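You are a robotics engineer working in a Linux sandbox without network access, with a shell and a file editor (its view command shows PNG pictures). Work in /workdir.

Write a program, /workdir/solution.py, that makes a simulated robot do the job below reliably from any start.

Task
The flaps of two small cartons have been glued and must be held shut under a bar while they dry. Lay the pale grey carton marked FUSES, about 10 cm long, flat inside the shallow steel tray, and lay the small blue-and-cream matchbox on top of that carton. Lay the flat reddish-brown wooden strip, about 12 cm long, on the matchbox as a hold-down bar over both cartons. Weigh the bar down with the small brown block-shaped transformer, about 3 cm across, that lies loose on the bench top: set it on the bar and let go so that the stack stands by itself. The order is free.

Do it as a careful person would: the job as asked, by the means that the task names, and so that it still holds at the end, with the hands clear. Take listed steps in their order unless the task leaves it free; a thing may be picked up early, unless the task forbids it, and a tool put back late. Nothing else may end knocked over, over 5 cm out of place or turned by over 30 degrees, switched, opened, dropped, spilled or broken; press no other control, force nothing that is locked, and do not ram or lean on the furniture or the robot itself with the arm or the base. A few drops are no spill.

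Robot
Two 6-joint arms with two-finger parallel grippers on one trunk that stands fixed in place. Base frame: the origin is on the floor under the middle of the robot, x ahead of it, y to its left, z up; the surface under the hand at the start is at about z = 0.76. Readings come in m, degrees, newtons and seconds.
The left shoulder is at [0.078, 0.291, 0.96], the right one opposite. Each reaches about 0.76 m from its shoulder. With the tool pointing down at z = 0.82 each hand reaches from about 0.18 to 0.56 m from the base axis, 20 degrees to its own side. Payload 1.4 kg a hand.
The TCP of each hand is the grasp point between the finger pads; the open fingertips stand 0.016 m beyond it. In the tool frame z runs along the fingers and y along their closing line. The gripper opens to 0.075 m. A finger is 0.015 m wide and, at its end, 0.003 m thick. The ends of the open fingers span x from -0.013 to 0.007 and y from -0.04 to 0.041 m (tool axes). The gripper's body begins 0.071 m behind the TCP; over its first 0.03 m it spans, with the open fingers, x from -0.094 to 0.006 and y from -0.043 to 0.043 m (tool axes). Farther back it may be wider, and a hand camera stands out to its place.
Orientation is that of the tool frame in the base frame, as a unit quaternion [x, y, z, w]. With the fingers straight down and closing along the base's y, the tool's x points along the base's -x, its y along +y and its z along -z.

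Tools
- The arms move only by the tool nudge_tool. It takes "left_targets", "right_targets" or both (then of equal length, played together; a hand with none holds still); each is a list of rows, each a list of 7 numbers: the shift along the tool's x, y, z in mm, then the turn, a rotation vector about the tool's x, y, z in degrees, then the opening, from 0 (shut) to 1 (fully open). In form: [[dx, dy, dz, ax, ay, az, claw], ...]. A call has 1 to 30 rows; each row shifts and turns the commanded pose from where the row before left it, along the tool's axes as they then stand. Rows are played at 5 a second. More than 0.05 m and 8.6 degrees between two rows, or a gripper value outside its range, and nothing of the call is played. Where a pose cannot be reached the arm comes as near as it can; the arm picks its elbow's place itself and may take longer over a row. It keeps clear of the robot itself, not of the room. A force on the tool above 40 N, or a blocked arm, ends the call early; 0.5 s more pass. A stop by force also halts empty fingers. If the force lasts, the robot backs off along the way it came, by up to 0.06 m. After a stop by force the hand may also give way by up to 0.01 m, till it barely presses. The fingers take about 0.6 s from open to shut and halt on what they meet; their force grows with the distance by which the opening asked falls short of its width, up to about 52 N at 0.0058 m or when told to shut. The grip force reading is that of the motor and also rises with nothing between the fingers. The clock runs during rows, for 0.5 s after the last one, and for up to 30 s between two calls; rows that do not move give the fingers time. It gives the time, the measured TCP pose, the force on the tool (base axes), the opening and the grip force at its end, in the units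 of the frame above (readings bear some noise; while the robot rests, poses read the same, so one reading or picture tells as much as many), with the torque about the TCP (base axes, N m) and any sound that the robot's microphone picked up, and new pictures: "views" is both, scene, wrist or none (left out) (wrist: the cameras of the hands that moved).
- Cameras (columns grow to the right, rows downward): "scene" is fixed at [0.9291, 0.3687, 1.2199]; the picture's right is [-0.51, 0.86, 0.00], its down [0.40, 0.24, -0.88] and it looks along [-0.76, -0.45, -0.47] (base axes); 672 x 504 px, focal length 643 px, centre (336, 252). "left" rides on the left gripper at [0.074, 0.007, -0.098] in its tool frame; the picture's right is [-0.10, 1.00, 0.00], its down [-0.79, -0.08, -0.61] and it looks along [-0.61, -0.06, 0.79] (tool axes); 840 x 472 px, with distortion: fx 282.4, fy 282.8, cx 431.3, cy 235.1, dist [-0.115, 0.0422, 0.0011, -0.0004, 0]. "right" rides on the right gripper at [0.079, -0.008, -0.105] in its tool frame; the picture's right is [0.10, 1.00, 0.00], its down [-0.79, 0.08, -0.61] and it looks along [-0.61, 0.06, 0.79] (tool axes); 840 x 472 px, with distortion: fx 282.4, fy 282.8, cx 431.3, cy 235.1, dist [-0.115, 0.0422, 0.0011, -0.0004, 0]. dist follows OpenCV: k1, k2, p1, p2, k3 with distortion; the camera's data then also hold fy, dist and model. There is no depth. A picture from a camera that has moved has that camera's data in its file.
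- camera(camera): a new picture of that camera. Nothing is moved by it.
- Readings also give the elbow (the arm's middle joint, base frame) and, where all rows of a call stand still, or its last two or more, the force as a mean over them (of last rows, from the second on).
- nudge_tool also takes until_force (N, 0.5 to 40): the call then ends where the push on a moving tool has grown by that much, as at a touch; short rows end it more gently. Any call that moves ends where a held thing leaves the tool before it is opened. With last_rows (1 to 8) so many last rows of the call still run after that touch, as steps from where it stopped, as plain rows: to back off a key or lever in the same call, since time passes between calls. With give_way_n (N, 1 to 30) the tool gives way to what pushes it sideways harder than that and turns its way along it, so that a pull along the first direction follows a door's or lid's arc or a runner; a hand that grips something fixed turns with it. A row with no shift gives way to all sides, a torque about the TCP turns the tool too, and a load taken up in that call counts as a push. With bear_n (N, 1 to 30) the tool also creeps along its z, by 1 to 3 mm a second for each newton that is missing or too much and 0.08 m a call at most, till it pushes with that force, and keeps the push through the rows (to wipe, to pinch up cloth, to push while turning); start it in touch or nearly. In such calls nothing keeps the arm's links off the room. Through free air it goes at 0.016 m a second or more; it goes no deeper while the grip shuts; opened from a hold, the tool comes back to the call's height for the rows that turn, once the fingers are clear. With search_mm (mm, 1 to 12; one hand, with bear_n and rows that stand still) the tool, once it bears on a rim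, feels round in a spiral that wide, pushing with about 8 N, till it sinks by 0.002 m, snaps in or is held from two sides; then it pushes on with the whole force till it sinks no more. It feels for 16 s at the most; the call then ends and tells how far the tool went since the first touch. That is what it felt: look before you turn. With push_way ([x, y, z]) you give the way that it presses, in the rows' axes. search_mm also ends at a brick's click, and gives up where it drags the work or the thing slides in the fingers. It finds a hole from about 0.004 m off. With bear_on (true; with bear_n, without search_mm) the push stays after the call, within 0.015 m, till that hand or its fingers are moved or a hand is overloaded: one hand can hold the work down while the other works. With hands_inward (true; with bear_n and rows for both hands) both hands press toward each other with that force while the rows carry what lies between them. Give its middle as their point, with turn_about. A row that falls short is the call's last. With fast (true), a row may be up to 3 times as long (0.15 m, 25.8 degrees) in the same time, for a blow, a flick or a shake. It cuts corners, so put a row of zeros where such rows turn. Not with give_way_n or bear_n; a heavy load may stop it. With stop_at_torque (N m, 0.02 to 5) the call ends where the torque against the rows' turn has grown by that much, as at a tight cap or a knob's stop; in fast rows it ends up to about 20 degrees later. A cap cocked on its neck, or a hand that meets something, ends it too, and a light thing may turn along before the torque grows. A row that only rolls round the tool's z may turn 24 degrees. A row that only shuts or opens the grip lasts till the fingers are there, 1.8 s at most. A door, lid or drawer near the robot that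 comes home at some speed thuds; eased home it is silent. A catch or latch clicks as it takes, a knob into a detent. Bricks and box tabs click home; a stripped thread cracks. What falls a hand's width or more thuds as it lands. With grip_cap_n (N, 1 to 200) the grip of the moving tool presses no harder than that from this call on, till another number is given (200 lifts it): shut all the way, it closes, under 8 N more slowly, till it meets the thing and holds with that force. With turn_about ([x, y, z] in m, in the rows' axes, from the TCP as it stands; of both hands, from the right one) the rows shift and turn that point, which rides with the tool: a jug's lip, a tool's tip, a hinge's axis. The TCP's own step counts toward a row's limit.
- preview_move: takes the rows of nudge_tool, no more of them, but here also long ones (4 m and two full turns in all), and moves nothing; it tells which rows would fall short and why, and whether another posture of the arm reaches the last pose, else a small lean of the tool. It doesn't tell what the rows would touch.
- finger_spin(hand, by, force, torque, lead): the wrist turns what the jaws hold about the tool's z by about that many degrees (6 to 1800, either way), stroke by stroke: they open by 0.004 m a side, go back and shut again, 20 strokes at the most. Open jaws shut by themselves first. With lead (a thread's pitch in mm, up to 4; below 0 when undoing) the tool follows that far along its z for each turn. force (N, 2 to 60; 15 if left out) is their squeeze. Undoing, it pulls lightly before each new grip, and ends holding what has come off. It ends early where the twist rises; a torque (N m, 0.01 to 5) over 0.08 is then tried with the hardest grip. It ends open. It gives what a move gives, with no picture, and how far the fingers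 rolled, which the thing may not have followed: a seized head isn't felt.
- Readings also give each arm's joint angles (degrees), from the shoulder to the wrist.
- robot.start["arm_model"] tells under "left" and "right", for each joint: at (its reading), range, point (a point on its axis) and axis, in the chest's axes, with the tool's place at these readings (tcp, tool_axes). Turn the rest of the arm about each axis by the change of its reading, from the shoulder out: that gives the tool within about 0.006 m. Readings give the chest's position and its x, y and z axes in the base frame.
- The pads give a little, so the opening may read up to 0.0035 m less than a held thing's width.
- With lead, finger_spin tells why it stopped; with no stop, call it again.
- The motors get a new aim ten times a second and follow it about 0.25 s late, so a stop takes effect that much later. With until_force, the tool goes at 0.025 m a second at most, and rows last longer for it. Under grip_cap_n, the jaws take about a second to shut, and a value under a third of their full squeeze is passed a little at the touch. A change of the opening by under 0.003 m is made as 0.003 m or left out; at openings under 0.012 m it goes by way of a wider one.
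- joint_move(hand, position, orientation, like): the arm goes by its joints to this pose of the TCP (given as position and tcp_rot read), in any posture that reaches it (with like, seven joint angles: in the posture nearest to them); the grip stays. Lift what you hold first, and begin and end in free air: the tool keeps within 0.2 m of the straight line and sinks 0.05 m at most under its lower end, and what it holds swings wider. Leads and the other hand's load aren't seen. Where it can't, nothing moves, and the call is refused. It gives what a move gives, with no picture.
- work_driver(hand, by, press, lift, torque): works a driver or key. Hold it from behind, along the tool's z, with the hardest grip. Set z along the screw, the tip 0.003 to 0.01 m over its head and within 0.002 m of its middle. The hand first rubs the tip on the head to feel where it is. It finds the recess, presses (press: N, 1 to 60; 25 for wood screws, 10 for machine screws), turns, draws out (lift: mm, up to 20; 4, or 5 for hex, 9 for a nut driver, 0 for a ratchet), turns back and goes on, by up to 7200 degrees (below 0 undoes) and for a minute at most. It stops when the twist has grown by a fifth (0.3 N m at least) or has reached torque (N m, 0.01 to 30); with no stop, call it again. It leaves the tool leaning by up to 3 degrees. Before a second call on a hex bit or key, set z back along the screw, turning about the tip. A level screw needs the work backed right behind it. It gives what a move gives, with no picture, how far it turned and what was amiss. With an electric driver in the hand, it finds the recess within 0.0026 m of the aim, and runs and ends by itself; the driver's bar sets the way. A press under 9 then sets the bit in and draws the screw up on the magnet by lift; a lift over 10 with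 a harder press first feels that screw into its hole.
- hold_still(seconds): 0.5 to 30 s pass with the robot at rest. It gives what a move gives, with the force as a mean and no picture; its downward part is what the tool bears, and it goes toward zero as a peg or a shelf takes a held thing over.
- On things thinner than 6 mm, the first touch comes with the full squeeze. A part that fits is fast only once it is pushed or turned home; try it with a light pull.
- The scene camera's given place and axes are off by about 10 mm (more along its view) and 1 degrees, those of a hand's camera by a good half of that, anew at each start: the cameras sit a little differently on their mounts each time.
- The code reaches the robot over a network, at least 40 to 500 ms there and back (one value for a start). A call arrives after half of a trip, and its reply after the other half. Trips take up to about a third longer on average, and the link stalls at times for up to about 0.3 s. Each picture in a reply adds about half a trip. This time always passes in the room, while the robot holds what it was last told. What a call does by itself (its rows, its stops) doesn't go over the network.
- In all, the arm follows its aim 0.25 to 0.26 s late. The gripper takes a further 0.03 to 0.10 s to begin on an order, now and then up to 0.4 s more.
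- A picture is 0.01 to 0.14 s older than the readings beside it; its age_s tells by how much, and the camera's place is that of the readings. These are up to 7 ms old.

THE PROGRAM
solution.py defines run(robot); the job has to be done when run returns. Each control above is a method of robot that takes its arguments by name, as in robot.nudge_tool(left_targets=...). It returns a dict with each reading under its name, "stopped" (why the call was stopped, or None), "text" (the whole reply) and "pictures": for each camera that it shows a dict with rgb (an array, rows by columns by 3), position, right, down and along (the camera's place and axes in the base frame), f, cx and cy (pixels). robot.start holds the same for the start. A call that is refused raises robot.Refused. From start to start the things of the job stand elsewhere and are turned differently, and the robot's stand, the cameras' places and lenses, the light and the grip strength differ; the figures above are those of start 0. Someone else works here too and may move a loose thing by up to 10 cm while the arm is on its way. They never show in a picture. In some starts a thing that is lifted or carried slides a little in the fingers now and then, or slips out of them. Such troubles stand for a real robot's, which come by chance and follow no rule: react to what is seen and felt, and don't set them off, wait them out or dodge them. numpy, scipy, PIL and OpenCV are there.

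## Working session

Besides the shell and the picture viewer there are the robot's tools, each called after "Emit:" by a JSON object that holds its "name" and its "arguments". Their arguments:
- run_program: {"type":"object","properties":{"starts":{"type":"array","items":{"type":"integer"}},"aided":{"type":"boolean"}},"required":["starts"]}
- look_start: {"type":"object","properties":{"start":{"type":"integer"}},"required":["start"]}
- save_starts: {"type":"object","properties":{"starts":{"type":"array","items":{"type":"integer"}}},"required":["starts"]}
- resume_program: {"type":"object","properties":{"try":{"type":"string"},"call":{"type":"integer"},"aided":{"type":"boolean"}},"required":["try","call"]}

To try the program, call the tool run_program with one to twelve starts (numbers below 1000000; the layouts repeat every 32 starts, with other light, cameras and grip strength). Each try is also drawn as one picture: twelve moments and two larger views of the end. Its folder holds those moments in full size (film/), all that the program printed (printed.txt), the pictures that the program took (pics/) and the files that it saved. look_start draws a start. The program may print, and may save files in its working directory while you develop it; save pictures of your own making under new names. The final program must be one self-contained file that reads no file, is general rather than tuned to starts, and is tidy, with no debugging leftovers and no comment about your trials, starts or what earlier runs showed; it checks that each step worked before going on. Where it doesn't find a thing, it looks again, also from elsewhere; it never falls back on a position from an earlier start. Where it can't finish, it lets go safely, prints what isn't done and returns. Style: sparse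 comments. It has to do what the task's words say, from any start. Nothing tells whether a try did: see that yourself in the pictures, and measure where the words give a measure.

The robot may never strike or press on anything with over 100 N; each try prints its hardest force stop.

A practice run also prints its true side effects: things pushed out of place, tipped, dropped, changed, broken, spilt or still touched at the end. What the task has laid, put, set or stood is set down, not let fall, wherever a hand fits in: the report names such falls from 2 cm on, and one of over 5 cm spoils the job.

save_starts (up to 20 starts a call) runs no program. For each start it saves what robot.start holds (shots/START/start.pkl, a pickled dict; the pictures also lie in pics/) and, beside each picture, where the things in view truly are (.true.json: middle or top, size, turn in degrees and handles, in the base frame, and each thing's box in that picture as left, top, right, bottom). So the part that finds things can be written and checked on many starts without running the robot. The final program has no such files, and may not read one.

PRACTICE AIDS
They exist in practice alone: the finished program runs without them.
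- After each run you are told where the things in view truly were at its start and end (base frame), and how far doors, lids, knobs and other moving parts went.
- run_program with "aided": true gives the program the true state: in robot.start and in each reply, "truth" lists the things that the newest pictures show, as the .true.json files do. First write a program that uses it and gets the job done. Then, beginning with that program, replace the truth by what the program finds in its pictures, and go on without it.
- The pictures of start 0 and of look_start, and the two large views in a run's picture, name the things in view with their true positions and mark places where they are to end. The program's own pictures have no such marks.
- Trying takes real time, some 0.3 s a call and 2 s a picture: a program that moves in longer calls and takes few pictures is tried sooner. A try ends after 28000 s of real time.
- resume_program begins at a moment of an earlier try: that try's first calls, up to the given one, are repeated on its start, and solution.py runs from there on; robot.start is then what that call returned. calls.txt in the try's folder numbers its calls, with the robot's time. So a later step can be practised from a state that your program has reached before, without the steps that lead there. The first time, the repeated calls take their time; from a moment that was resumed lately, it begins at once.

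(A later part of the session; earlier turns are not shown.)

```bash
cd /workdir; cat src/a_geom.py src/b_arm.py
```

```text
"""Stack the fuse carton, matchbox, wooden strip and transformer in the steel tray."""
import collections
import itertools

import cv2
import numpy as np
from scipy.optimize import least_squares
from scipy.spatial.transform import Rotation

BENCH = 0.76
DEG = np.pi / 180
UP = np.array([0.0, 0.0, 1.0])
SIZES = {"tray": (0.13, 0.09, 0.02), "carton": (0.105, 0.06, 0.03), "matchbox": (0.05, 0.036, 0.014),
         "strip": (0.12, 0.03, 0.012), "transformer": (0.036, 0.026, 0.018)}
STACK = ["tray", "carton", "matchbox", "strip", "transformer"]
TRAY_WALL, TRAY_FLOOR = 0.003, 0.004
CORE, COIL = (0.0335, 0.026, 0.018), (0.036, 0.0168, 0.0128)


class Upset(Exception):
    """A step did not go as planned."""


class Unfinished(Exception):
    """The job cannot be finished."""


# ---------------------------------------------------------------- geometry

def turn(axis, angle):
    angle = np.asarray(angle, float)
    i, j = (axis + 1) % 3, (axis + 2) % 3
    m = np.zeros(angle.shape + (3, 3))
    m[..., axis, axis] = 1
    m[..., i, i] = m[..., j, j] = np.cos(angle)
    m[..., j, i] = np.sin(angle)
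    m[..., i, j] = -np.sin(angle)
    return m


def pose(rot=np.eye(3), pos=np.zeros(3)):
    rot, pos = np.asarray(rot, float), np.asarray(pos, float)
    m = np.zeros(np.broadcast_shapes(rot.shape[:-2], pos.shape[:-1]) + (4, 4))
    m[..., :3, :3], m[..., :3, 3], m[..., 3, 3] = rot, pos, 1
    return m


def inverse(m):
    rot = np.swapaxes(m[..., :3, :3], -1, -2)
    return pose(rot, -(rot @ m[..., :3, 3:])[..., 0])


def carry(m, points):
    return points @ np.swapaxes(m[..., :3, :3], -1, -2) + m[..., None, :3, 3]


def shifted(m, by):
    return pose(m[..., :3, :3], m[..., :3, 3] + by)


def raised(m, height):
    return shifted(m, np.multiply.outer(height, UP))


def stepped(m, step):
    """Pose m after a shift and a turn (rotation vector) in its own axes."""
    rot = Rotation.from_rotvec(step[..., 3:].reshape(-1, 3)).as_matrix()
    return m @ pose(rot.reshape(*step.shape[:-1], 3, 3), step[..., :3])


def step_between(a, b):
    m = inverse(a) @ b
    return np.r_[m[:3, 3], Rotation.from_matrix(m[:3, :3]).as_rotvec()]


def step_change(m):
    """Turns a small step in some frame into the same step in the frame m, given in that one."""
    back = m[:3, :3].T
    return np.block([[back, back @ np.cross(m[:3, 3], np.eye(3))], [np.zeros((3, 3)), back]])


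def unit(v):
    return v / (np.linalg.norm(v, axis=-1, keepdims=True) + 1e-12)


def wrap(angle, period=2 * np.pi):
    return (angle + period / 2) % period - period / 2


def heading(m):
    return np.arctan2(m[..., 1, 0], m[..., 0, 0])


def box_distance(points, where, size):
    q = np.abs((points - where[:3, 3]) @ where[:3, :3]) - np.asarray(size) / 2
    return np.linalg.norm(np.maximum(q, 0), axis=-1) + np.minimum(q.max(-1), 0)


def box_points(size, spacing=0.015):
    axes = [np.linspace(-s / 2, s / 2, max(2, int(s / spacing) + 1)) for s in size]
    return np.stack(np.meshgrid(*axes, indexing="ij"), -1).reshape(-1, 3)


def behind(points, where, size):
    """Which points a box hides from a camera at the origin."""
    eye = inverse(where)[:3, 3]
    rays = points @ where[:3, :3] + 1e-12
    a, b = ((side * np.asarray(size) / 2 - eye) / rays for side in (-1, 1))
    enter, leave = np.minimum(a, b).max(-1), np.maximum(a, b).min(-1)
    return (enter < leave) & (enter < 1) & (leave > 0)


# ---------------------------------------------------------------- arm and hand

DOWN = np.diag([-1.0, 1.0, -1.0])
UPPER, FORE, FORE_BEND = 0.264, np.hypot(0.245, 0.06), np.arctan2(0.06, 0.245)
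SHOULDER_OUT, WRIST_LINK = 0.02, 0.074
WRIST_TO_TCP = np.array([0.044, 0.0, 0.1663])
JOINT_LOW = np.array([-140, -88, 29, -88, -88, -118]) * DEG
JOINT_HIGH = np.array([140, 118, 175, 88, 88, 118]) * DEG
FULL_GAP = 0.075


def tool_axes(yaw, lean):
    """Fingers down, closing across `yaw`, leaning along it."""
    return turn(2, yaw) @ turn(1, -np.asarray(lean)) @ DOWN


def solve_joints(base, tcp):
    """Joint angles for TCP poses, and how far the elbow is from being stretched."""
    w = tcp[..., :3, 3] - tcp[..., :3, :3] @ WRIST_TO_TCP - base
    swing = np.arctan2(w[..., 1], w[..., 0])
    rot = turn(2, -swing) @ tcp[..., :3, :3]
    pitch = np.arctan2(-rot[..., 2, 2], rot[..., 0, 2])
    side = np.arcsin(np.clip(rot[..., 1, 2], -1, 1))
    u = np.hypot(w[..., 0], w[..., 1]) - SHOULDER_OUT - WRIST_LINK * np.cos(pitch)
    v = w[..., 2] + WRIST_LINK * np.sin(pitch)
    bend = np.arccos(np.clip((u * u + v * v - UPPER ** 2 - FORE ** 2) / (2 * UPPER * FORE), -1, 1))
    lift = np.pi / 2 - np.arctan2(v, u) - np.arctan2(FORE * np.sin(bend), UPPER + FORE * np.cos(bend))
    elbow = bend + FORE_BEND
    rest = np.swapaxes(turn(1, pitch - np.pi / 2) @ turn(0, side) @ DOWN, -1, -2) @ rot
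    q = np.stack([swing, lift, elbow, wrap(pitch - lift - elbow + np.pi / 2), side, heading(rest)], -1)
    return q, UPPER + FORE - np.hypot(u, v)


def arm_shape(base, q):
    """TCP poses for joint angles, and the elbow, forearm end and wrist points."""
    swing, lift, elbow, flex, side, roll = np.moveaxis(q, -1, 0)
    plane = turn(2, swing)

    def link(length, from_upright):
        return length * (plane @ turn(1, from_upright))[..., 2]

    a = base + SHOULDER_OUT * plane[..., 0] + link(UPPER, lift)
    b = a + link(FORE, lift + elbow - FORE_BEND)
    c = b + link(WRIST_LINK, lift + elbow + flex)
    rot = plane @ turn(1, lift + elbow + flex - np.pi) @ turn(0, side) @ DOWN @ turn(2, roll)
    return pose(rot, c + rot @ WRIST_TO_TCP), np.stack([a, b, c], -2)
# Finger outline in the tool frame: z, front x, back x, inner y and outer y beyond the half gap.
FINGER = np.array([
    [16.0, 5.3, -3.0, 0.0, 3.4],
    [6.0, 6.6, -13.9, 0.2, 4.2],
    [-10.0, 5.9, -28.8, 1.1, 7.6],
    [-32.0, 5.9, -48.7, 2.5, 16.9],
    [-54.0, 7.1, -67.4, 3.4, 24.5],
    [-71.0, 7.0, -94.0, 4.0, 27.0]]) / 1000
HAND_BODY = [((0.1, 0.13, 0.03), (-0.043, 0, -0.079)), ((0.09, 0.08, 0.16), (-0.044, 0, -0.17)),
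             ((0.11, 0.045, 0.045), (0.052, 0, -0.113))]
PAD = np.array([-0.002, 0.0, 0.009])
SIGHT_LINE = np.linspace([0.0, 0.0, 0.04], [0.077, 0.0, -0.1], 12)
FRICTION = np.array([0.2, 0.8, 0.45, 0.35, 0.3, 0.3]) * DEG
PARKED = np.array([15, -20, 75, 45, 0, 0]) * DEG
TUCKED = np.array([0, -30, 105, 85, 0, 0]) * DEG
GRIP_FORCE, WIPE_FORCE = 25, 7


def finger_points(gap, levels):
    """Corners of both fingers at the given tool z: finger, level, corner, xyz."""
    front, back, inner, outer = (np.interp(-levels, -FINGER[:, 0], FINGER[:, i]) for i in range(1, 5))
    x = np.stack([front, front, back, back], -1)
    y = np.stack([inner, outer, outer, inner], -1) + gap / 2
    z = np.repeat(levels[:, None], 4, 1)
    return np.stack([np.stack([x, sign * y, z], -1) for sign in (-1, 1)])


def hand_balls(gap):
    """The hand as points with radii, in the tool frame."""
    fingers = finger_points(gap, np.array([16, 8, 0, -10, -20, -32, -44, -56, -71]) / 1000).reshape(-1, 3)
    body = [[x, y, -0.086, 0.018] for x in (-0.008, -0.08) for y in (-0.03, 0.0, 0.03)]
    body += [[-0.044, 0, -0.13, 0.034], [0.04, 0, -0.115, 0.012], [0.085, 0, -0.112, 0.021]]
    return np.vstack([np.c_[fingers, np.zeros(len(fingers))], body])


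class Arm:
    """One arm, with the pose it was last told and the pose it reads."""

    def __init__(self, rig, name):
        self.rig, self.name = rig, name
        self.side = 1 if name == "left" else -1
        self.base = np.array([0.06, 0.3 * self.side, 0.96])
        self.told = self.read
        self.claw = min(1.0, self.gap / FULL_GAP)
        self.error, self.parked = np.eye(4), False

    @property
    def read(self):
        state = self.rig.state
        return pose(Rotation.from_quat(state[self.name + "_tcp_rot"]).as_matrix(), state[self.name + "_position"])

    @property
    def gap(self):
        return self.rig.state[self.name + "_finger_gap"]

    def joints(self, tcp):
        return solve_joints(self.base, tcp)[0]

    def tcp(self, q):
        return arm_shape(self.base, q)[0]

    def margins(self, tcp):
        q, slack = solve_joints(self.base, tcp)
        return slack, np.minimum(q - JOINT_LOW, JOINT_HIGH - q).min(-1)

    def within_reach(self, tcp, stiff=0.05):
        """The nearest pose that the joints allow; `stiff` is the shift in m that is as bad as a radian of turn."""
        q = self.joints(tcp)
        low, high = JOINT_LOW + 1.5 * DEG, JOINT_HIGH - 1.5 * DEG
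        if np.all((q > low) & (q < high)):
            return tcp
        weights = np.repeat([1, stiff], 3) * 1000
        fit = least_squares(lambda q: step_between(tcp, self.tcp(q)) * weights,
                            np.clip(q, low + 1e-3, high - 1e-3), bounds=(low, high), max_nfev=25)
        return self.tcp(fit.x)

    def above(self, tcp, height):
        return self.within_reach(raised(tcp, height), 0.2)

    def line(self, start, end, step=0.024, angle=6.5 * DEG):
        """Poses from start to end, evenly spaced in the joints."""
        q0, q1 = self.joints(start), self.joints(end)
        for n in range(1 + int(np.abs(q1 - q0).max() / angle), 120):
            path = self.tcp(q0 + np.linspace(0, 1, n + 1)[:, None] * (q1 - q0))
            moves = inverse(path[:-1]) @ path[1:]
            if (np.linalg.norm(moves[:, :3, 3], axis=1).max() <= step
                    and Rotation.from_matrix(moves[:, :3, :3]).magnitude().max() <= angle):
                break
        return list(path[1:])

    def play(self, path, **options):
        """Send the poses as rows."""
        for first in range(0, len(path), 30):
            rows, last = [], self.told
            for target in path[first:first + 30]:
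                step = step_between(last, target)
                rows.append([*map(float, step[:3] * 1000), *map(float, step[3:] / DEG), float(self.claw)])
                last = target
            reply = self.rig.call("nudge_tool", **{self.name + "_targets": rows}, **options)
            trouble = reply["stopped"] or ("out of reach" in reply["text"] and "out of reach")
            self.told = self.read if trouble else last
            if trouble:
                raise Upset(f"the {self.name} arm stopped: {trouble}")

    def go(self, *stations, step=0.024):
        """Move through the stations and come to rest near the last."""
        self.parked = False
        path, last = [], self.told
        for station in stations:
            path += self.line(last, station, step)
            last = station
        self.play(path + [last])

    def arrive(self, target, stations=(), again=False):
        """Come to the target with every joint turning the way it will turn on a further descent.

        The joints' friction then leaves the same lag each time, and a second arrival takes it out.
        """
        self.parked = False
        goal = self.joints(target)
        way = np.where(goal - self.joints(raised(target, 0.004)) < -1e-6, -1.0, 1.0)
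        lead = self.joints(self.told) - self.joints(self.read) if again else way * FRICTION
        lead = np.clip(lead, -2 * FRICTION, 2 * FRICTION)
        above = self.joints(self.above(target, 0.006))
        end, via = (self.tcp(np.clip(q, JOINT_LOW, JOINT_HIGH))
                    for q in (goal + lead, above - way * FRICTION * [1.5, 1, 1, 1, 1.5, 1.5]))
        path, last = [], self.told
        for station in (*stations, via):
            path += self.line(last, station)
            last = station
        self.play(path + [via] + self.line(via, end, 0.003) + [end])

    def descend(self, target):
        """Sink straight to the target; False if something stopped the hand first."""
        usual = np.abs(target[2, 3] - self.tcp(self.joints(target) + np.diag(FRICTION))[:, 2, 3]).sum()
        least_lag = (self.read - self.told)[2, 3]
        for _ in range(40):
            height = (self.read - target)[2, 3]
            if height < 0.0007:
                return True
            drop = min(np.clip(height - 0.004, 0.003, 0.008), max(height, 0.0015))
            aside = np.clip(0.5 * (target - self.read)[:2, 3], -drop / 3, drop / 3)
            end = shifted(self.told, [*aside, -drop])
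            self.play(self.line(self.told, end, 0.002) + [end])
            left, lag = (self.read - target)[2, 3], (self.read - self.told)[2, 3]
            least_lag = min(lag, least_lag + 0.0005)
            pressing = left < 0.003 or lag > (least_lag + 0.003 if left < 0.005 else usual + 0.007)
            if height - left < 0.4 * drop and pressing:
                break
        return False

    def wipe(self, way):
        """Move along a level way, bearing down lightly."""
        path = [shifted(self.told, share * way) for share in np.r_[np.zeros(5), np.linspace(0, 1, 22)]]
        self.play(path, bear_n=WIPE_FORCE, push_way=[*map(float, -self.told[2, :3])])
        self.told = self.read

    def anchor(self):
        """Tell the arm in absolute terms to be where it is; rows that were cut short leave its aim unknown."""
        read, state = self.read, self.rig.state
        try:
            self.rig.call("joint_move", hand=self.name, position=state[self.name + "_position"],
                          orientation=state[self.name + "_tcp_rot"], like=state[self.name + "_joint angles"])
        except self.rig.robot.Refused:
            return
        self.told = read

    def relax(self):
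        """Drop the lead, so that the arm stays put and presses on nothing."""
        self.play(self.line(self.told, self.read, 0.008))

    def set_gap(self, gap, rows=1, **options):
        self.claw = float(np.clip(gap / FULL_GAP, 0, 1))
        self.play([self.told] * rows, **options)

    def park(self):
        """Fold the arm up high, out of the other arm's way and the cameras' view."""
        if self.parked:
            return
        q = self.joints(self.read)
        inward = PARKED * [-self.side, 1, 1, 1, 1, 1]
        stations = []
        if self.read[2, 3] < 0.94:
            stations.append(self.above(self.read, 0.94 - self.read[2, 3]))
        if -self.side * q[0] < PARKED[0]:
            stations.append(self.tcp(np.r_[q[0], TUCKED[1:]]))
        self.go(*stations, self.tcp(np.r_[q[0], inward[1:]]), self.tcp(inward), step=0.04)
        if np.linalg.norm((self.read - self.told)[:3, 3]) > 0.05:
            raise Upset(f"the {self.name} arm did not get out of the way")
        self.parked = True


class Rig:
    """The robot with its newest readings."""

    def __init__(self, robot):
        self.robot = robot
        self.state = dict(robot.start)
        self.arms = [Arm(self, "left"), Arm(self, "right")]

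    def call(self, control, **arguments):
        reply = getattr(self.robot, control)(**arguments)
        self.state.update(reply)
        return reply

    def picture(self, camera):
        return self.call("camera", camera=camera)["pictures"][camera]
```

```bash
cd /workdir; cat src/e_belief.py
```

```text
# ---------------------------------------------------------------- where things are

def spread_of(*sigmas):
    """A covariance from sigmas in mm and degrees."""
    return np.diag((np.array(sigmas) * np.repeat([0.001, DEG], 3)) ** 2)


def level_spread(where, slide, height, tilt, spin):
    """A covariance in a pose's own axes from sigmas along and about the upright."""
    axes = np.kron(np.eye(2), where[:3, :3].T)
    return axes @ spread_of(slide, slide, height, tilt, tilt, spin) @ axes.T


class Belief:
    """A Kalman filter over frames, each given in its parent: hands, cameras and things."""

    def __init__(self, names):
        self.rows = {name: slice(6 * i, 6 * i + 6) for i, name in enumerate(names)}
        self.spread = np.zeros((6 * len(names),) * 2)
        self.parent, self.mean = {}, {}

    def place(self, name, parent, where, spread=None):
        self.parent[name], self.mean[name] = parent, where
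        if spread is not None:
            self.spread[self.rows[name]] = self.spread[:, self.rows[name]] = 0
            self.loosen(name, spread)

    def copy(self):
        twin = Belief(self.rows)
        twin.spread, twin.parent, twin.mean = self.spread.copy(), dict(self.parent), dict(self.mean)
        return twin

    def loosen(self, name, spread):
        self.spread[self.rows[name], self.rows[name]] += spread

    def trace(self, name):
        if name is None:
            return np.eye(4), np.zeros((6, len(self.spread)))
        where, slope = self.trace(self.parent[name])
        slope = step_change(self.mean[name]) @ slope
        if name in self.rows:
            slope[:, self.rows[name]] += np.eye(6)
        return where @ self.mean[name], slope

    def relate(self, name, frame=None):
        """A pose in some frame, and how it moves with the state."""
        (a, slope_a), (b, slope_b) = self.trace(frame), self.trace(name)
        where = inverse(a) @ b
        return where, slope_b - step_change(where) @ slope_a

    def at(self, name, frame=None):
        return self.relate(name, frame)[0]

    def doubt(self, name, frame=None):
        slope = self.relate(name, frame)[1]
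        return slope @ self.spread @ slope.T + 1e-12 * np.eye(6)

    def attach(self, name, parent):
        self.mean[name], slope = self.relate(name, parent)
        self.parent[name] = parent
        change = np.eye(len(self.spread))
        change[self.rows[name]] = slope
        self.spread = change @ self.spread @ change.T

    def learn(self, name, frame, where, information, pull=np.zeros(6)):
        """Take in a measurement of a pose, given as information and pull about `where`."""
        before, step, renamed = dict(self.mean), np.zeros(len(self.spread)), np.eye(len(self.spread))
        shift = slice(self.rows[name].start, self.rows[name].start + 3)
        for _ in range(3):
            now, slope = self.relate(name, frame)
            slope[:3] = (inverse(where) @ now)[:3, :3] @ slope[:3]
            slope = slope @ renamed
            cross = self.spread @ slope.T
            gain = cross @ np.linalg.inv(np.eye(6) + information @ slope @ cross)
            step = gain @ (pull - information @ (step_between(where, now) - slope @ step))
            for key in before.keys() & self.rows.keys():
                self.mean[key] = stepped(before[key], step[self.rows[key]])
            renamed[shift, shift] = (inverse(self.mean[name]) @ before[name])[:3, :3]
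        spread = renamed @ (self.spread - gain @ information @ cross.T) @ renamed.T
        self.spread = (spread + spread.T) / 2

    def wander(self, name, share, spread):
        """Let a frame forget that share of its offset from its parent."""
        keep, rows = np.sqrt(1 - share), self.rows[name]
        self.mean[name] = stepped(np.eye(4), keep * step_between(np.eye(4), self.mean[name]))
        self.spread[rows] *= keep
        self.spread[:, rows] *= keep
        self.loosen(name, share * spread)


HAND_DOUBT = spread_of(6, 6, 5, 2.3, 2.3, 2.6)
MOUNT_DOUBT = spread_of(4, 4, 7, 0.6, 0.6, 0.6)
SCENE_DOUBT = spread_of(10, 10, 18, 1.0, 1.0, 1.0)
ROUGH_DOUBT = spread_of(2.5, 2.5, 2.5, 3, 3, 3)
MODEL_DOUBT = spread_of(0.3, 0.3, 0.3, 0.3, 0.3, 0.3)
SEARCH_LOW, SEARCH_HIGH, SEARCH_STEP = np.array([0.12, -0.42]), np.array([0.78, 0.36]), 0.004
ABSENT, MATCH, SURE = 0.9, 1.25, 1.45
Sighting = collections.namedtuple("Sighting", "where information pull merit seen")


def search_grid(height):
    xs, ys = (np.arange(low, high, SEARCH_STEP) for low, high in zip(SEARCH_LOW, SEARCH_HIGH))
    return np.stack(np.meshgrid(xs, ys, [height], indexing="ij"), -1)[:, :, 0]


class World:
    """What the pictures have shown of the things, the hands and the cameras."""

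    def __init__(self):
        self.belief = Belief(["scene camera", "left", "right", "left camera", "right camera", *STACK])
        self.shapes = {name: Shape(name) for name in STACK}
        self.chance = np.random.default_rng(0)
        self.newest, self.skin = {}, None
        self.finger_fits = collections.Counter()
        self.casts = collections.defaultdict(list)
        self.last_place = dict.fromkeys(STACK, WORK_MIDDLE)
        self.bare = np.zeros(search_grid(BENCH).shape[:2], np.float32)

    def __contains__(self, name):
        return name in self.belief.mean

    def __getitem__(self, name):
        return self.belief.at(name)

    def boxes(self, but=None):
        return [box for name in STACK if name in self and name != but for box in solids(name, self[name])]

    def borne_by(self, name):
        """The things that rest on this one, directly or not."""
        direct = [other for other in STACK if self.belief.parent.get(other) == name]
        return direct + [upper for other in direct for upper in self.borne_by(other)]

    def lying(self, name):
        return upright(self[name], SIZES[name])

    def forget(self, name):
        if name in self:
            self.last_place[name] = self[name][:3, 3]
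        for other in STACK:
            if self.belief.parent.get(other) == name:
                self.belief.attach(other, None)
        self.belief.mean.pop(name, None)
        self.belief.parent.pop(name, None)

    def held(self):
        return [name for name in STACK if self.belief.parent.get(name) in ("left", "right")]

    def follow(self, hand, reading):
        """Move a hand to its reading; the farther it went, the less is known of the reading's error."""
        if hand not in self:
            self.belief.place(hand, hand + " reading", np.eye(4), HAND_DOUBT)
        else:
            step = step_between(self.belief.mean[hand + " reading"], reading)
            way = np.linalg.norm(step[:3]) / 0.15 + np.linalg.norm(step[3:]) / 1.5
            self.belief.wander(hand, min(0.03 * min(20 * way, 1) + 0.45 * way ** 2, 0.6), HAND_DOUBT)
        self.belief.place(hand + " reading", None, reading)

    def take_in(self, camera, picture, hand, gap):
        """A picture made ready for matching, with the working hand blanked out."""
        view = self.newest[camera] = View(picture)
        view.frame = camera + " camera"
        if camera == "scene" and view.frame in self:
            self.belief.loosen(view.frame, 0.003 * SCENE_DOUBT)
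        elif camera == "scene":
            self.belief.place(view.frame, None, view.stated, SCENE_DOUBT)
        elif view.frame not in self:
            self.belief.place(view.frame, hand, inverse(self[hand + " reading"]) @ view.stated, MOUNT_DOUBT)
        if camera == hand and not self.held() and self.finger_fits[hand] < 4:
            self.finger_fits[hand] += self.fit_fingers(view, hand, gap)
        parts = [rings[level:level + 2] for rings in finger_points(gap, FINGER[:, 0]) for level in range(len(rings) - 1)]
        parts += [box_points(size, 1) + middle for size, middle in HAND_BODY[:1 if camera == hand else None]]
        for part in parts:
            view.cover(carry(self.belief.at(hand, view.frame), part.reshape(-1, 3)), 2.5 if self.finger_fits[hand] else 12)
        bench, share = view.bench_colour(self[view.frame])
        self.casts[camera].append([*bench[1:], share ** 3 + 1e-9])
        casts = np.array(self.casts[camera])
        bench[1:] = np.average(casts[:, :2], 0, casts[:, 2])
        view.interpret(bench)
        return view

    def fit_fingers(self, view, hand, gap):
        """Find how the camera sits on its mount from the dark outline of the fingers."""
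        edges = finger_edges(gap)
        where = expected = self.belief.at(hand, view.frame)
        spread = self.belief.doubt(hand, view.frame)
        shown, rim, points, _, _, normals, _ = edge_lines(view, edges, expected)
        clear = np.arctan2(points[:, 1], points[:, 2]) < 0.4
        outline, light = shown & rim & clear, view.colour[..., 0].copy()

        def contrast(poses):
            pixels, reach = view.project(carry(poses, edges[outline, 0])), 2.5 * normals[outline]
            return 2 * np.clip(look_up(light, pixels + reach) - look_up(light, pixels - reach), -0.2, 0.6).mean((1, 2))

        if not self.finger_fits[hand]:
            where = best_pose(contrast, expected, spread, self.chance)
        where, information, pull, agree = fit_edges(view, edges, where, expected, spread, lambda _: clear, dark=True)
        good = agree > 0.45 and contrast(where[None])[0] > 0.6
        if good:
            self.belief.learn(hand, view.frame, where, information, pull)
        return int(good)

    def matcher(self, view, name, expected):
        """A function that rates a thing's poses near the expected one, and one that tells which points show."""
        shape = self.shapes[name]
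        boxes = [(box, np.array(size) + (0.005 if other in self.held() else 0.001))
                 for other in STACK if other != name and other in self
                 for box, size in solids(other, self.belief.at(other, view.frame))]
        boxes.append((inverse(self[view.frame]) @ SHOULDER_PLATE[0], SHOULDER_PLATE[1]))

        def unhidden(points):
            return ~np.any([points[:, 2] < 0.03] + [behind(points, *box) for box in boxes], 0)

        edges, spots = (unhidden(carry(expected, samples[:, 0])) for samples in (shape.rough, shape.spots))
        outline = shape.rater(view, edges, spots)
        if name not in self.held() or view.frame != self.skin.frame:
            return outline, unhidden
        pattern = self.skin.rater(view)
        return lambda poses: outline(poses) + 1.5 * np.maximum(pattern(poses), 0) ** 2, unhidden

    def share_in_view(self, view, name, where, unhidden):
        shown, _, points, pixels, steps = edge_lines(view, self.shapes[name].fine, where)[:5]
        length = np.linalg.norm(steps, axis=1) * shown
        return length @ (unhidden(points) * look_up(view.free, pixels)[:, 0]) / (length.sum() + 1e-9)

    def sight(self, view, name, expected, spread, tries=1200):
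        """The best match of a thing near a pose in the camera's frame."""
        shape = self.shapes[name]
        rate, unhidden = self.matcher(view, name, expected)
        where = best_pose(rate, expected, spread, self.chance, tries)
        where, information, pull, agree = fit_edges(view, shape.fine, where, expected, spread, unhidden,
                                                    shape.rounding, shape.bright_line)
        soften = np.linalg.inv(np.eye(6) + information @ MODEL_DOUBT * (6 if name == "tray" else 1))
        return Sighting(where, soften @ information, soften @ pull, float(rate(where[None])[0] + agree),
                        self.share_in_view(view, name, where, unhidden))

    def from_above(self, view, kind, grid):
        points = carry(inverse(self[view.frame]), grid.reshape(-1, 3)).reshape(grid.shape)
        return look_up(view.shares[kind] * view.free, view.project(points))[..., 0] * (points[..., 2] > 0.05)

    def bare_spots(self, name):
        """Places on the bench that were seen to be bare and have room for a thing and the fingers."""
        grid, reach = search_grid(BENCH), np.hypot(*SIZES[name][:2]) / 2
        room = cv2.distanceTransform(np.pad(blur(self.bare, 1.5) > 0.4, 1).astype(np.uint8), cv2.DIST_L2, 5)[1:-1, 1:-1]
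        spots = grid[::4, ::4][room[::4, ::4] * SEARCH_STEP > reach + 0.01]
        apart = np.min([box_distance(spots, *box) for box in self.boxes(name)] + [np.ones(len(spots))], 0)
        return spots[apart > reach + 0.02]

    def candidates(self, view, name, height, count):
        """Places at a height where a patch of the thing's colour and size shows."""
        grid = search_grid(height)
        plane = self.from_above(view, name, grid)
        radius = 0.3 * np.sqrt(SIZES[name][0] * SIZES[name][1]) / SEARCH_STEP
        patch = blur(plane, radius) - blur(plane, 2.2 * radius)
        peaks = (patch == cv2.dilate(patch, np.ones((7, 7)))) & (patch > 0.04)
        return grid[peaks][np.argsort(-patch[peaks])[:count]]

    def slack(self, name, amount):
        """How a thing may have moved, by about that many mm and degrees: in the jaws, or on what bears it."""
        hand = self.belief.parent[name]
        if name not in self.held():
            return level_spread(self[name], amount, 0.05, 0.05, amount)
        axes = np.kron(np.eye(2), self.belief.at(name, hand)[:3, :3].T)
        return axes @ spread_of(0.8 * amount, 0.1, 0.8 * amount, 0.2, 1.2 * amount ** 0.6, 0.2) @ axes.T

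    def in_view(self, view):
        """The things that should show large enough to be matched, the largest first."""
        sizes = {}
        for name in STACK:
            if name in self:
                where = self.belief.at(name, view.frame)
                size = view.focal[0] * np.sqrt(SIZES[name][0] * SIZES[name][1]) / np.linalg.norm(where[:3, 3])
                if size > 18 and self.share_in_view(view, name, where, self.matcher(view, name, where)[1]) > 0.2:
                    sizes[name] = size
        return sorted(sizes, key=sizes.get, reverse=True)

    def rough_fit(self, view, names, hand):
        """A copy of the belief that is drawn to where these things, taken together, match best.

        If that takes a larger error of the hand than was thought possible, the belief allows for it.
        """
        if not names:
            return self.belief.copy()
        expected, slopes = map(np.array, zip(*(self.belief.relate(name, view.frame) for name in names)))
        rates = [self.matcher(view, name, where)[0] for name, where in zip(names, expected)]
        slope = np.concatenate(slopes)

        def rate(poses):
            return sum(each(poses[:, i]) for i, each in enumerate(rates)) / len(rates) ** 0.5

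        best = best_pose(rate, expected, slope @ self.belief.spread @ slope.T, self.chance, 800)
        for share in (0.5, 3) if hand else ():
            looser = self.belief.copy()
            looser.loosen(hand, share * HAND_DOUBT)
            wider = best_pose(rate, expected, slope @ looser.spread @ slope.T, self.chance)
            if rate(wider[None]) > max(rate(best[None]) + 0.25, 0.7 * len(rates) ** 0.5):
                self.belief, best = looser, wider
        guide = self.belief.copy()
        for name, where in zip(names, best):
            guide.learn(name, view.frame, where, np.linalg.inv(ROUGH_DOUBT))
        return guide

    def track(self, view, among, steady, hand=None):
        """Match known things, of which the steady ones can't have moved far.

        Returns those that were found and those that should show but don't.
        """
        found, missing = set(), set()
        names = [name for name in self.in_view(view) if name in among]
        for name in names:
            self.belief.loosen(name, self.slack(name, 1.0 if name in self.held() else 0.3))
        guide = self.rough_fit(view, [name for name in names if name in steady], hand)

        def match(name, amount):
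            spread = guide.doubt(name, view.frame) + self.slack(name, amount)
            return self.sight(view, name, guide.at(name, view.frame), spread, 1200 if amount > 3 else 400)

        for name in sorted(names, key=lambda name: (name not in steady, -match(name, 0).merit)):
            best, moved = match(name, 0), 0
            if best.seen < 0.25:
                continue
            calm = name in steady or bool(self.borne_by(name))
            for amount in (8, 18) if not calm else (2,) if name in self.held() else (2, 8, 18):
                wider = match(name, amount)
                shift, spin = np.linalg.norm(step_between(best.where, wider.where).reshape(2, 3), axis=1)
                enough = max(best.merit + 0.1 + 12 * shift + 0.4 * spin, SURE + 0.3 * (calm and amount > 8))
                if wider.merit > enough and wider.seen > 0.4:
                    best, moved = wider, amount
                if best.merit > (MATCH if calm else SURE):
                    break
            if best.merit > MATCH:
                for belief in (guide, self.belief):
                    belief.loosen(name, self.slack(name, moved))
                    belief.learn(name, view.frame, best.where, best.information, best.pull)
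                found.add(name)
            elif best.merit < ABSENT and best.seen > 0.5:
                missing.add(name)
        return found, missing

    def check(self, views):
        """Track the hold, then the whole scene, then what is near the hand; returns each round's verdicts."""
        wrist, scene = views
        held, hand = self.held(), self.belief.parent[wrist.frame]
        hold = self.track(wrist, held, ())
        far = self.track(scene, STACK, held, hand)
        for name in held:
            wrist.cover(carry(self.belief.at(name, wrist.frame), box_points(SIZES[name], 1)), 3)
        return hold, far, self.track(wrist, set(STACK) - set(held), far[0], None if far[0] & set(held) else hand)

    def guesses(self, view, name, tumbled):
        """Where a thing might lie: what bears it, its pose, the spread of that, and how unlikely it is."""
        size = np.array(SIZES[name])
        stances = [(np.eye(3), size[2], 0.0)]
        if tumbled:
            stances += [(turn(0, np.pi / 2), size[1], 0.2)] + [(turn(1, np.pi / 2), size[0], 0.3)] * int(size[0] < 0.06)
        for rot, height, odd in stances:
            for spot in self.candidates(view, name, BENCH + height / 2, 5):
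                where = pose(rot, spot)
                yield None, where, level_spread(where, 3 + 80 * size[0], 0.1, 0.1, 45), odd
                if tumbled and not odd:
                    yield None, raised(where, 0.01), level_spread(where, 3 + 80 * size[0], 8, 12, 45), 0.35
            for below in STACK[:-1] if tumbled else ():
                if below in self and below != name and below not in self.borne_by(name) + self.held():
                    where = pose(rot, [*self[below][:2, 3], top_of(below, self[below]) + height / 2])
                    yield below, where, level_spread(where, 200 * SIZES[below][0], 0.3, 0.3, 45), odd

    def seek(self, views, name, tumbled=False):
        """Search the pictures for a thing whose place is unknown; the match has to hold in all that show it."""
        before, trials = self.belief, []
        last = self[name][:3, 3] if name in self else self.last_place[name]

        def weigh(view):
            expected, spread = self.belief.at(name, view.frame), self.belief.doubt(name, view.frame)
            seen = self.sight(view, name, expected, spread)
            if seen.merit > ABSENT:
                seen = max(seen, self.sight(view, name, seen.where, spread), key=lambda sighting: sighting.merit)
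            if seen.seen < 0.35:
                return 0.0
            if seen.merit > MATCH:
                self.belief.learn(name, view.frame, seen.where, seen.information, seen.pull)
                self.belief.loosen(name, self.slack(name, 3))
            return max(seen.merit - SURE, -0.3) * min(1.0, 0.3 + seen.seen)

        for view in views:
            for below, where, spread, odd in list(self.guesses(view, name, tumbled)):
                self.belief = before.copy()
                self.belief.place(name, below, inverse(self.belief.at(below)) @ where, spread)
                evidence = weigh(view)
                if evidence > -0.1 and not self.clashes(name):
                    evidence += sum(weigh(other) for other in views if other is not view)
                    astray = max(np.linalg.norm((self[name][:3, 3] - last)[:2]) - 0.2, 0)
                    trials.append((evidence - odd - 2 * astray, self.belief))
                self.belief = before
        evidence, best = max(trials, key=lambda trial: trial[0], default=(0.0, None))
        if evidence > 0.05:
            self.belief = best
        return evidence > 0.05

    def take_stock(self, views, tumbled):
        """Check all things against the pictures, and search for those that aren't where they were."""
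        found, missing = (set().union(*sets) for sets in zip(*self.check(views)))
        found -= {name for name in missing if not self.belief.parent[name] and not self.borne_by(name)}
        # The tray matches least clearly, so it waits till the other things have fixed the cameras.
        wanted = [name for name in STACK[1:] + STACK[:1] if name not in self
                  or name in missing and not {name, *self.borne_by(name)} & {*found, *self.held()}]
        for name in 2 * wanted:
            if name not in found and self.seek(views, name, tumbled):
                found.add(name)
        for name in wanted:
            if not found & {name, *self.borne_by(name)}:
                self.forget(name)
        for view in views:
            self.bare = np.maximum(self.bare, self.from_above(view, "bench", search_grid(BENCH)))
        return found

    def clashes(self, name):
        """Whether a thing would fill the same room as another."""
        points = np.concatenate([carry(box, box_points(size, 0.008)) for box, size in solids(name, self[name])])
        spared = [name, *self.borne_by(name), *self.held()]
        return any((box_distance(points, *box) < -0.004).mean() > 0.1 for other in STACK
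                   if other in self and other not in spared for box in solids(other, self[other]))

    def shove(self, name, way):
        """A thing is being drawn that way over the bench."""
        where = shifted(self[name], way)
        self.belief.place(name, None, where, level_spread(where, 10, 0.3, 0.3, 10))

    def grip(self, name, hand):
        """The jaws have shut on a thing: it lies square and central between them."""
        view = self.newest[hand]
        self.skin = Skin(view, name, self.belief.at(name, view.frame))
        self.belief.attach(name, hand)
        where = self.belief.mean[name]
        across = np.abs(where[1, :3]).argmax()
        square = Rotation.align_vectors([0, np.sign(where[1, across]), 0], where[:3, across])[0].as_matrix()
        self.belief.mean[name] = pose(square @ where[:3, :3], where[:3, 3] * [1, 0, 1])
        axes = np.kron(np.eye(2), self.belief.mean[name][:3, :3].T)
        self.belief.place(name, hand, self.belief.mean[name], axes @ spread_of(2.5, 0.7, 2.5, 1.5, 3, 1.5) @ axes.T)

    def release(self, name, below):
        """The jaws have opened: the thing lies level on another one or on the bench."""
        where = self[name]
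        frame, size = self.lying(name)
        floor = top_of(below, self[below]) if below else BENCH
        level = pose(turn(2, heading(frame)), [*where[:2, 3], floor + size[2] / 2]) @ inverse(frame) @ where
        self.belief.place(name, below, inverse(self.belief.at(below)) @ level, level_spread(level, 3, 0.3, 0.3, 3))
```

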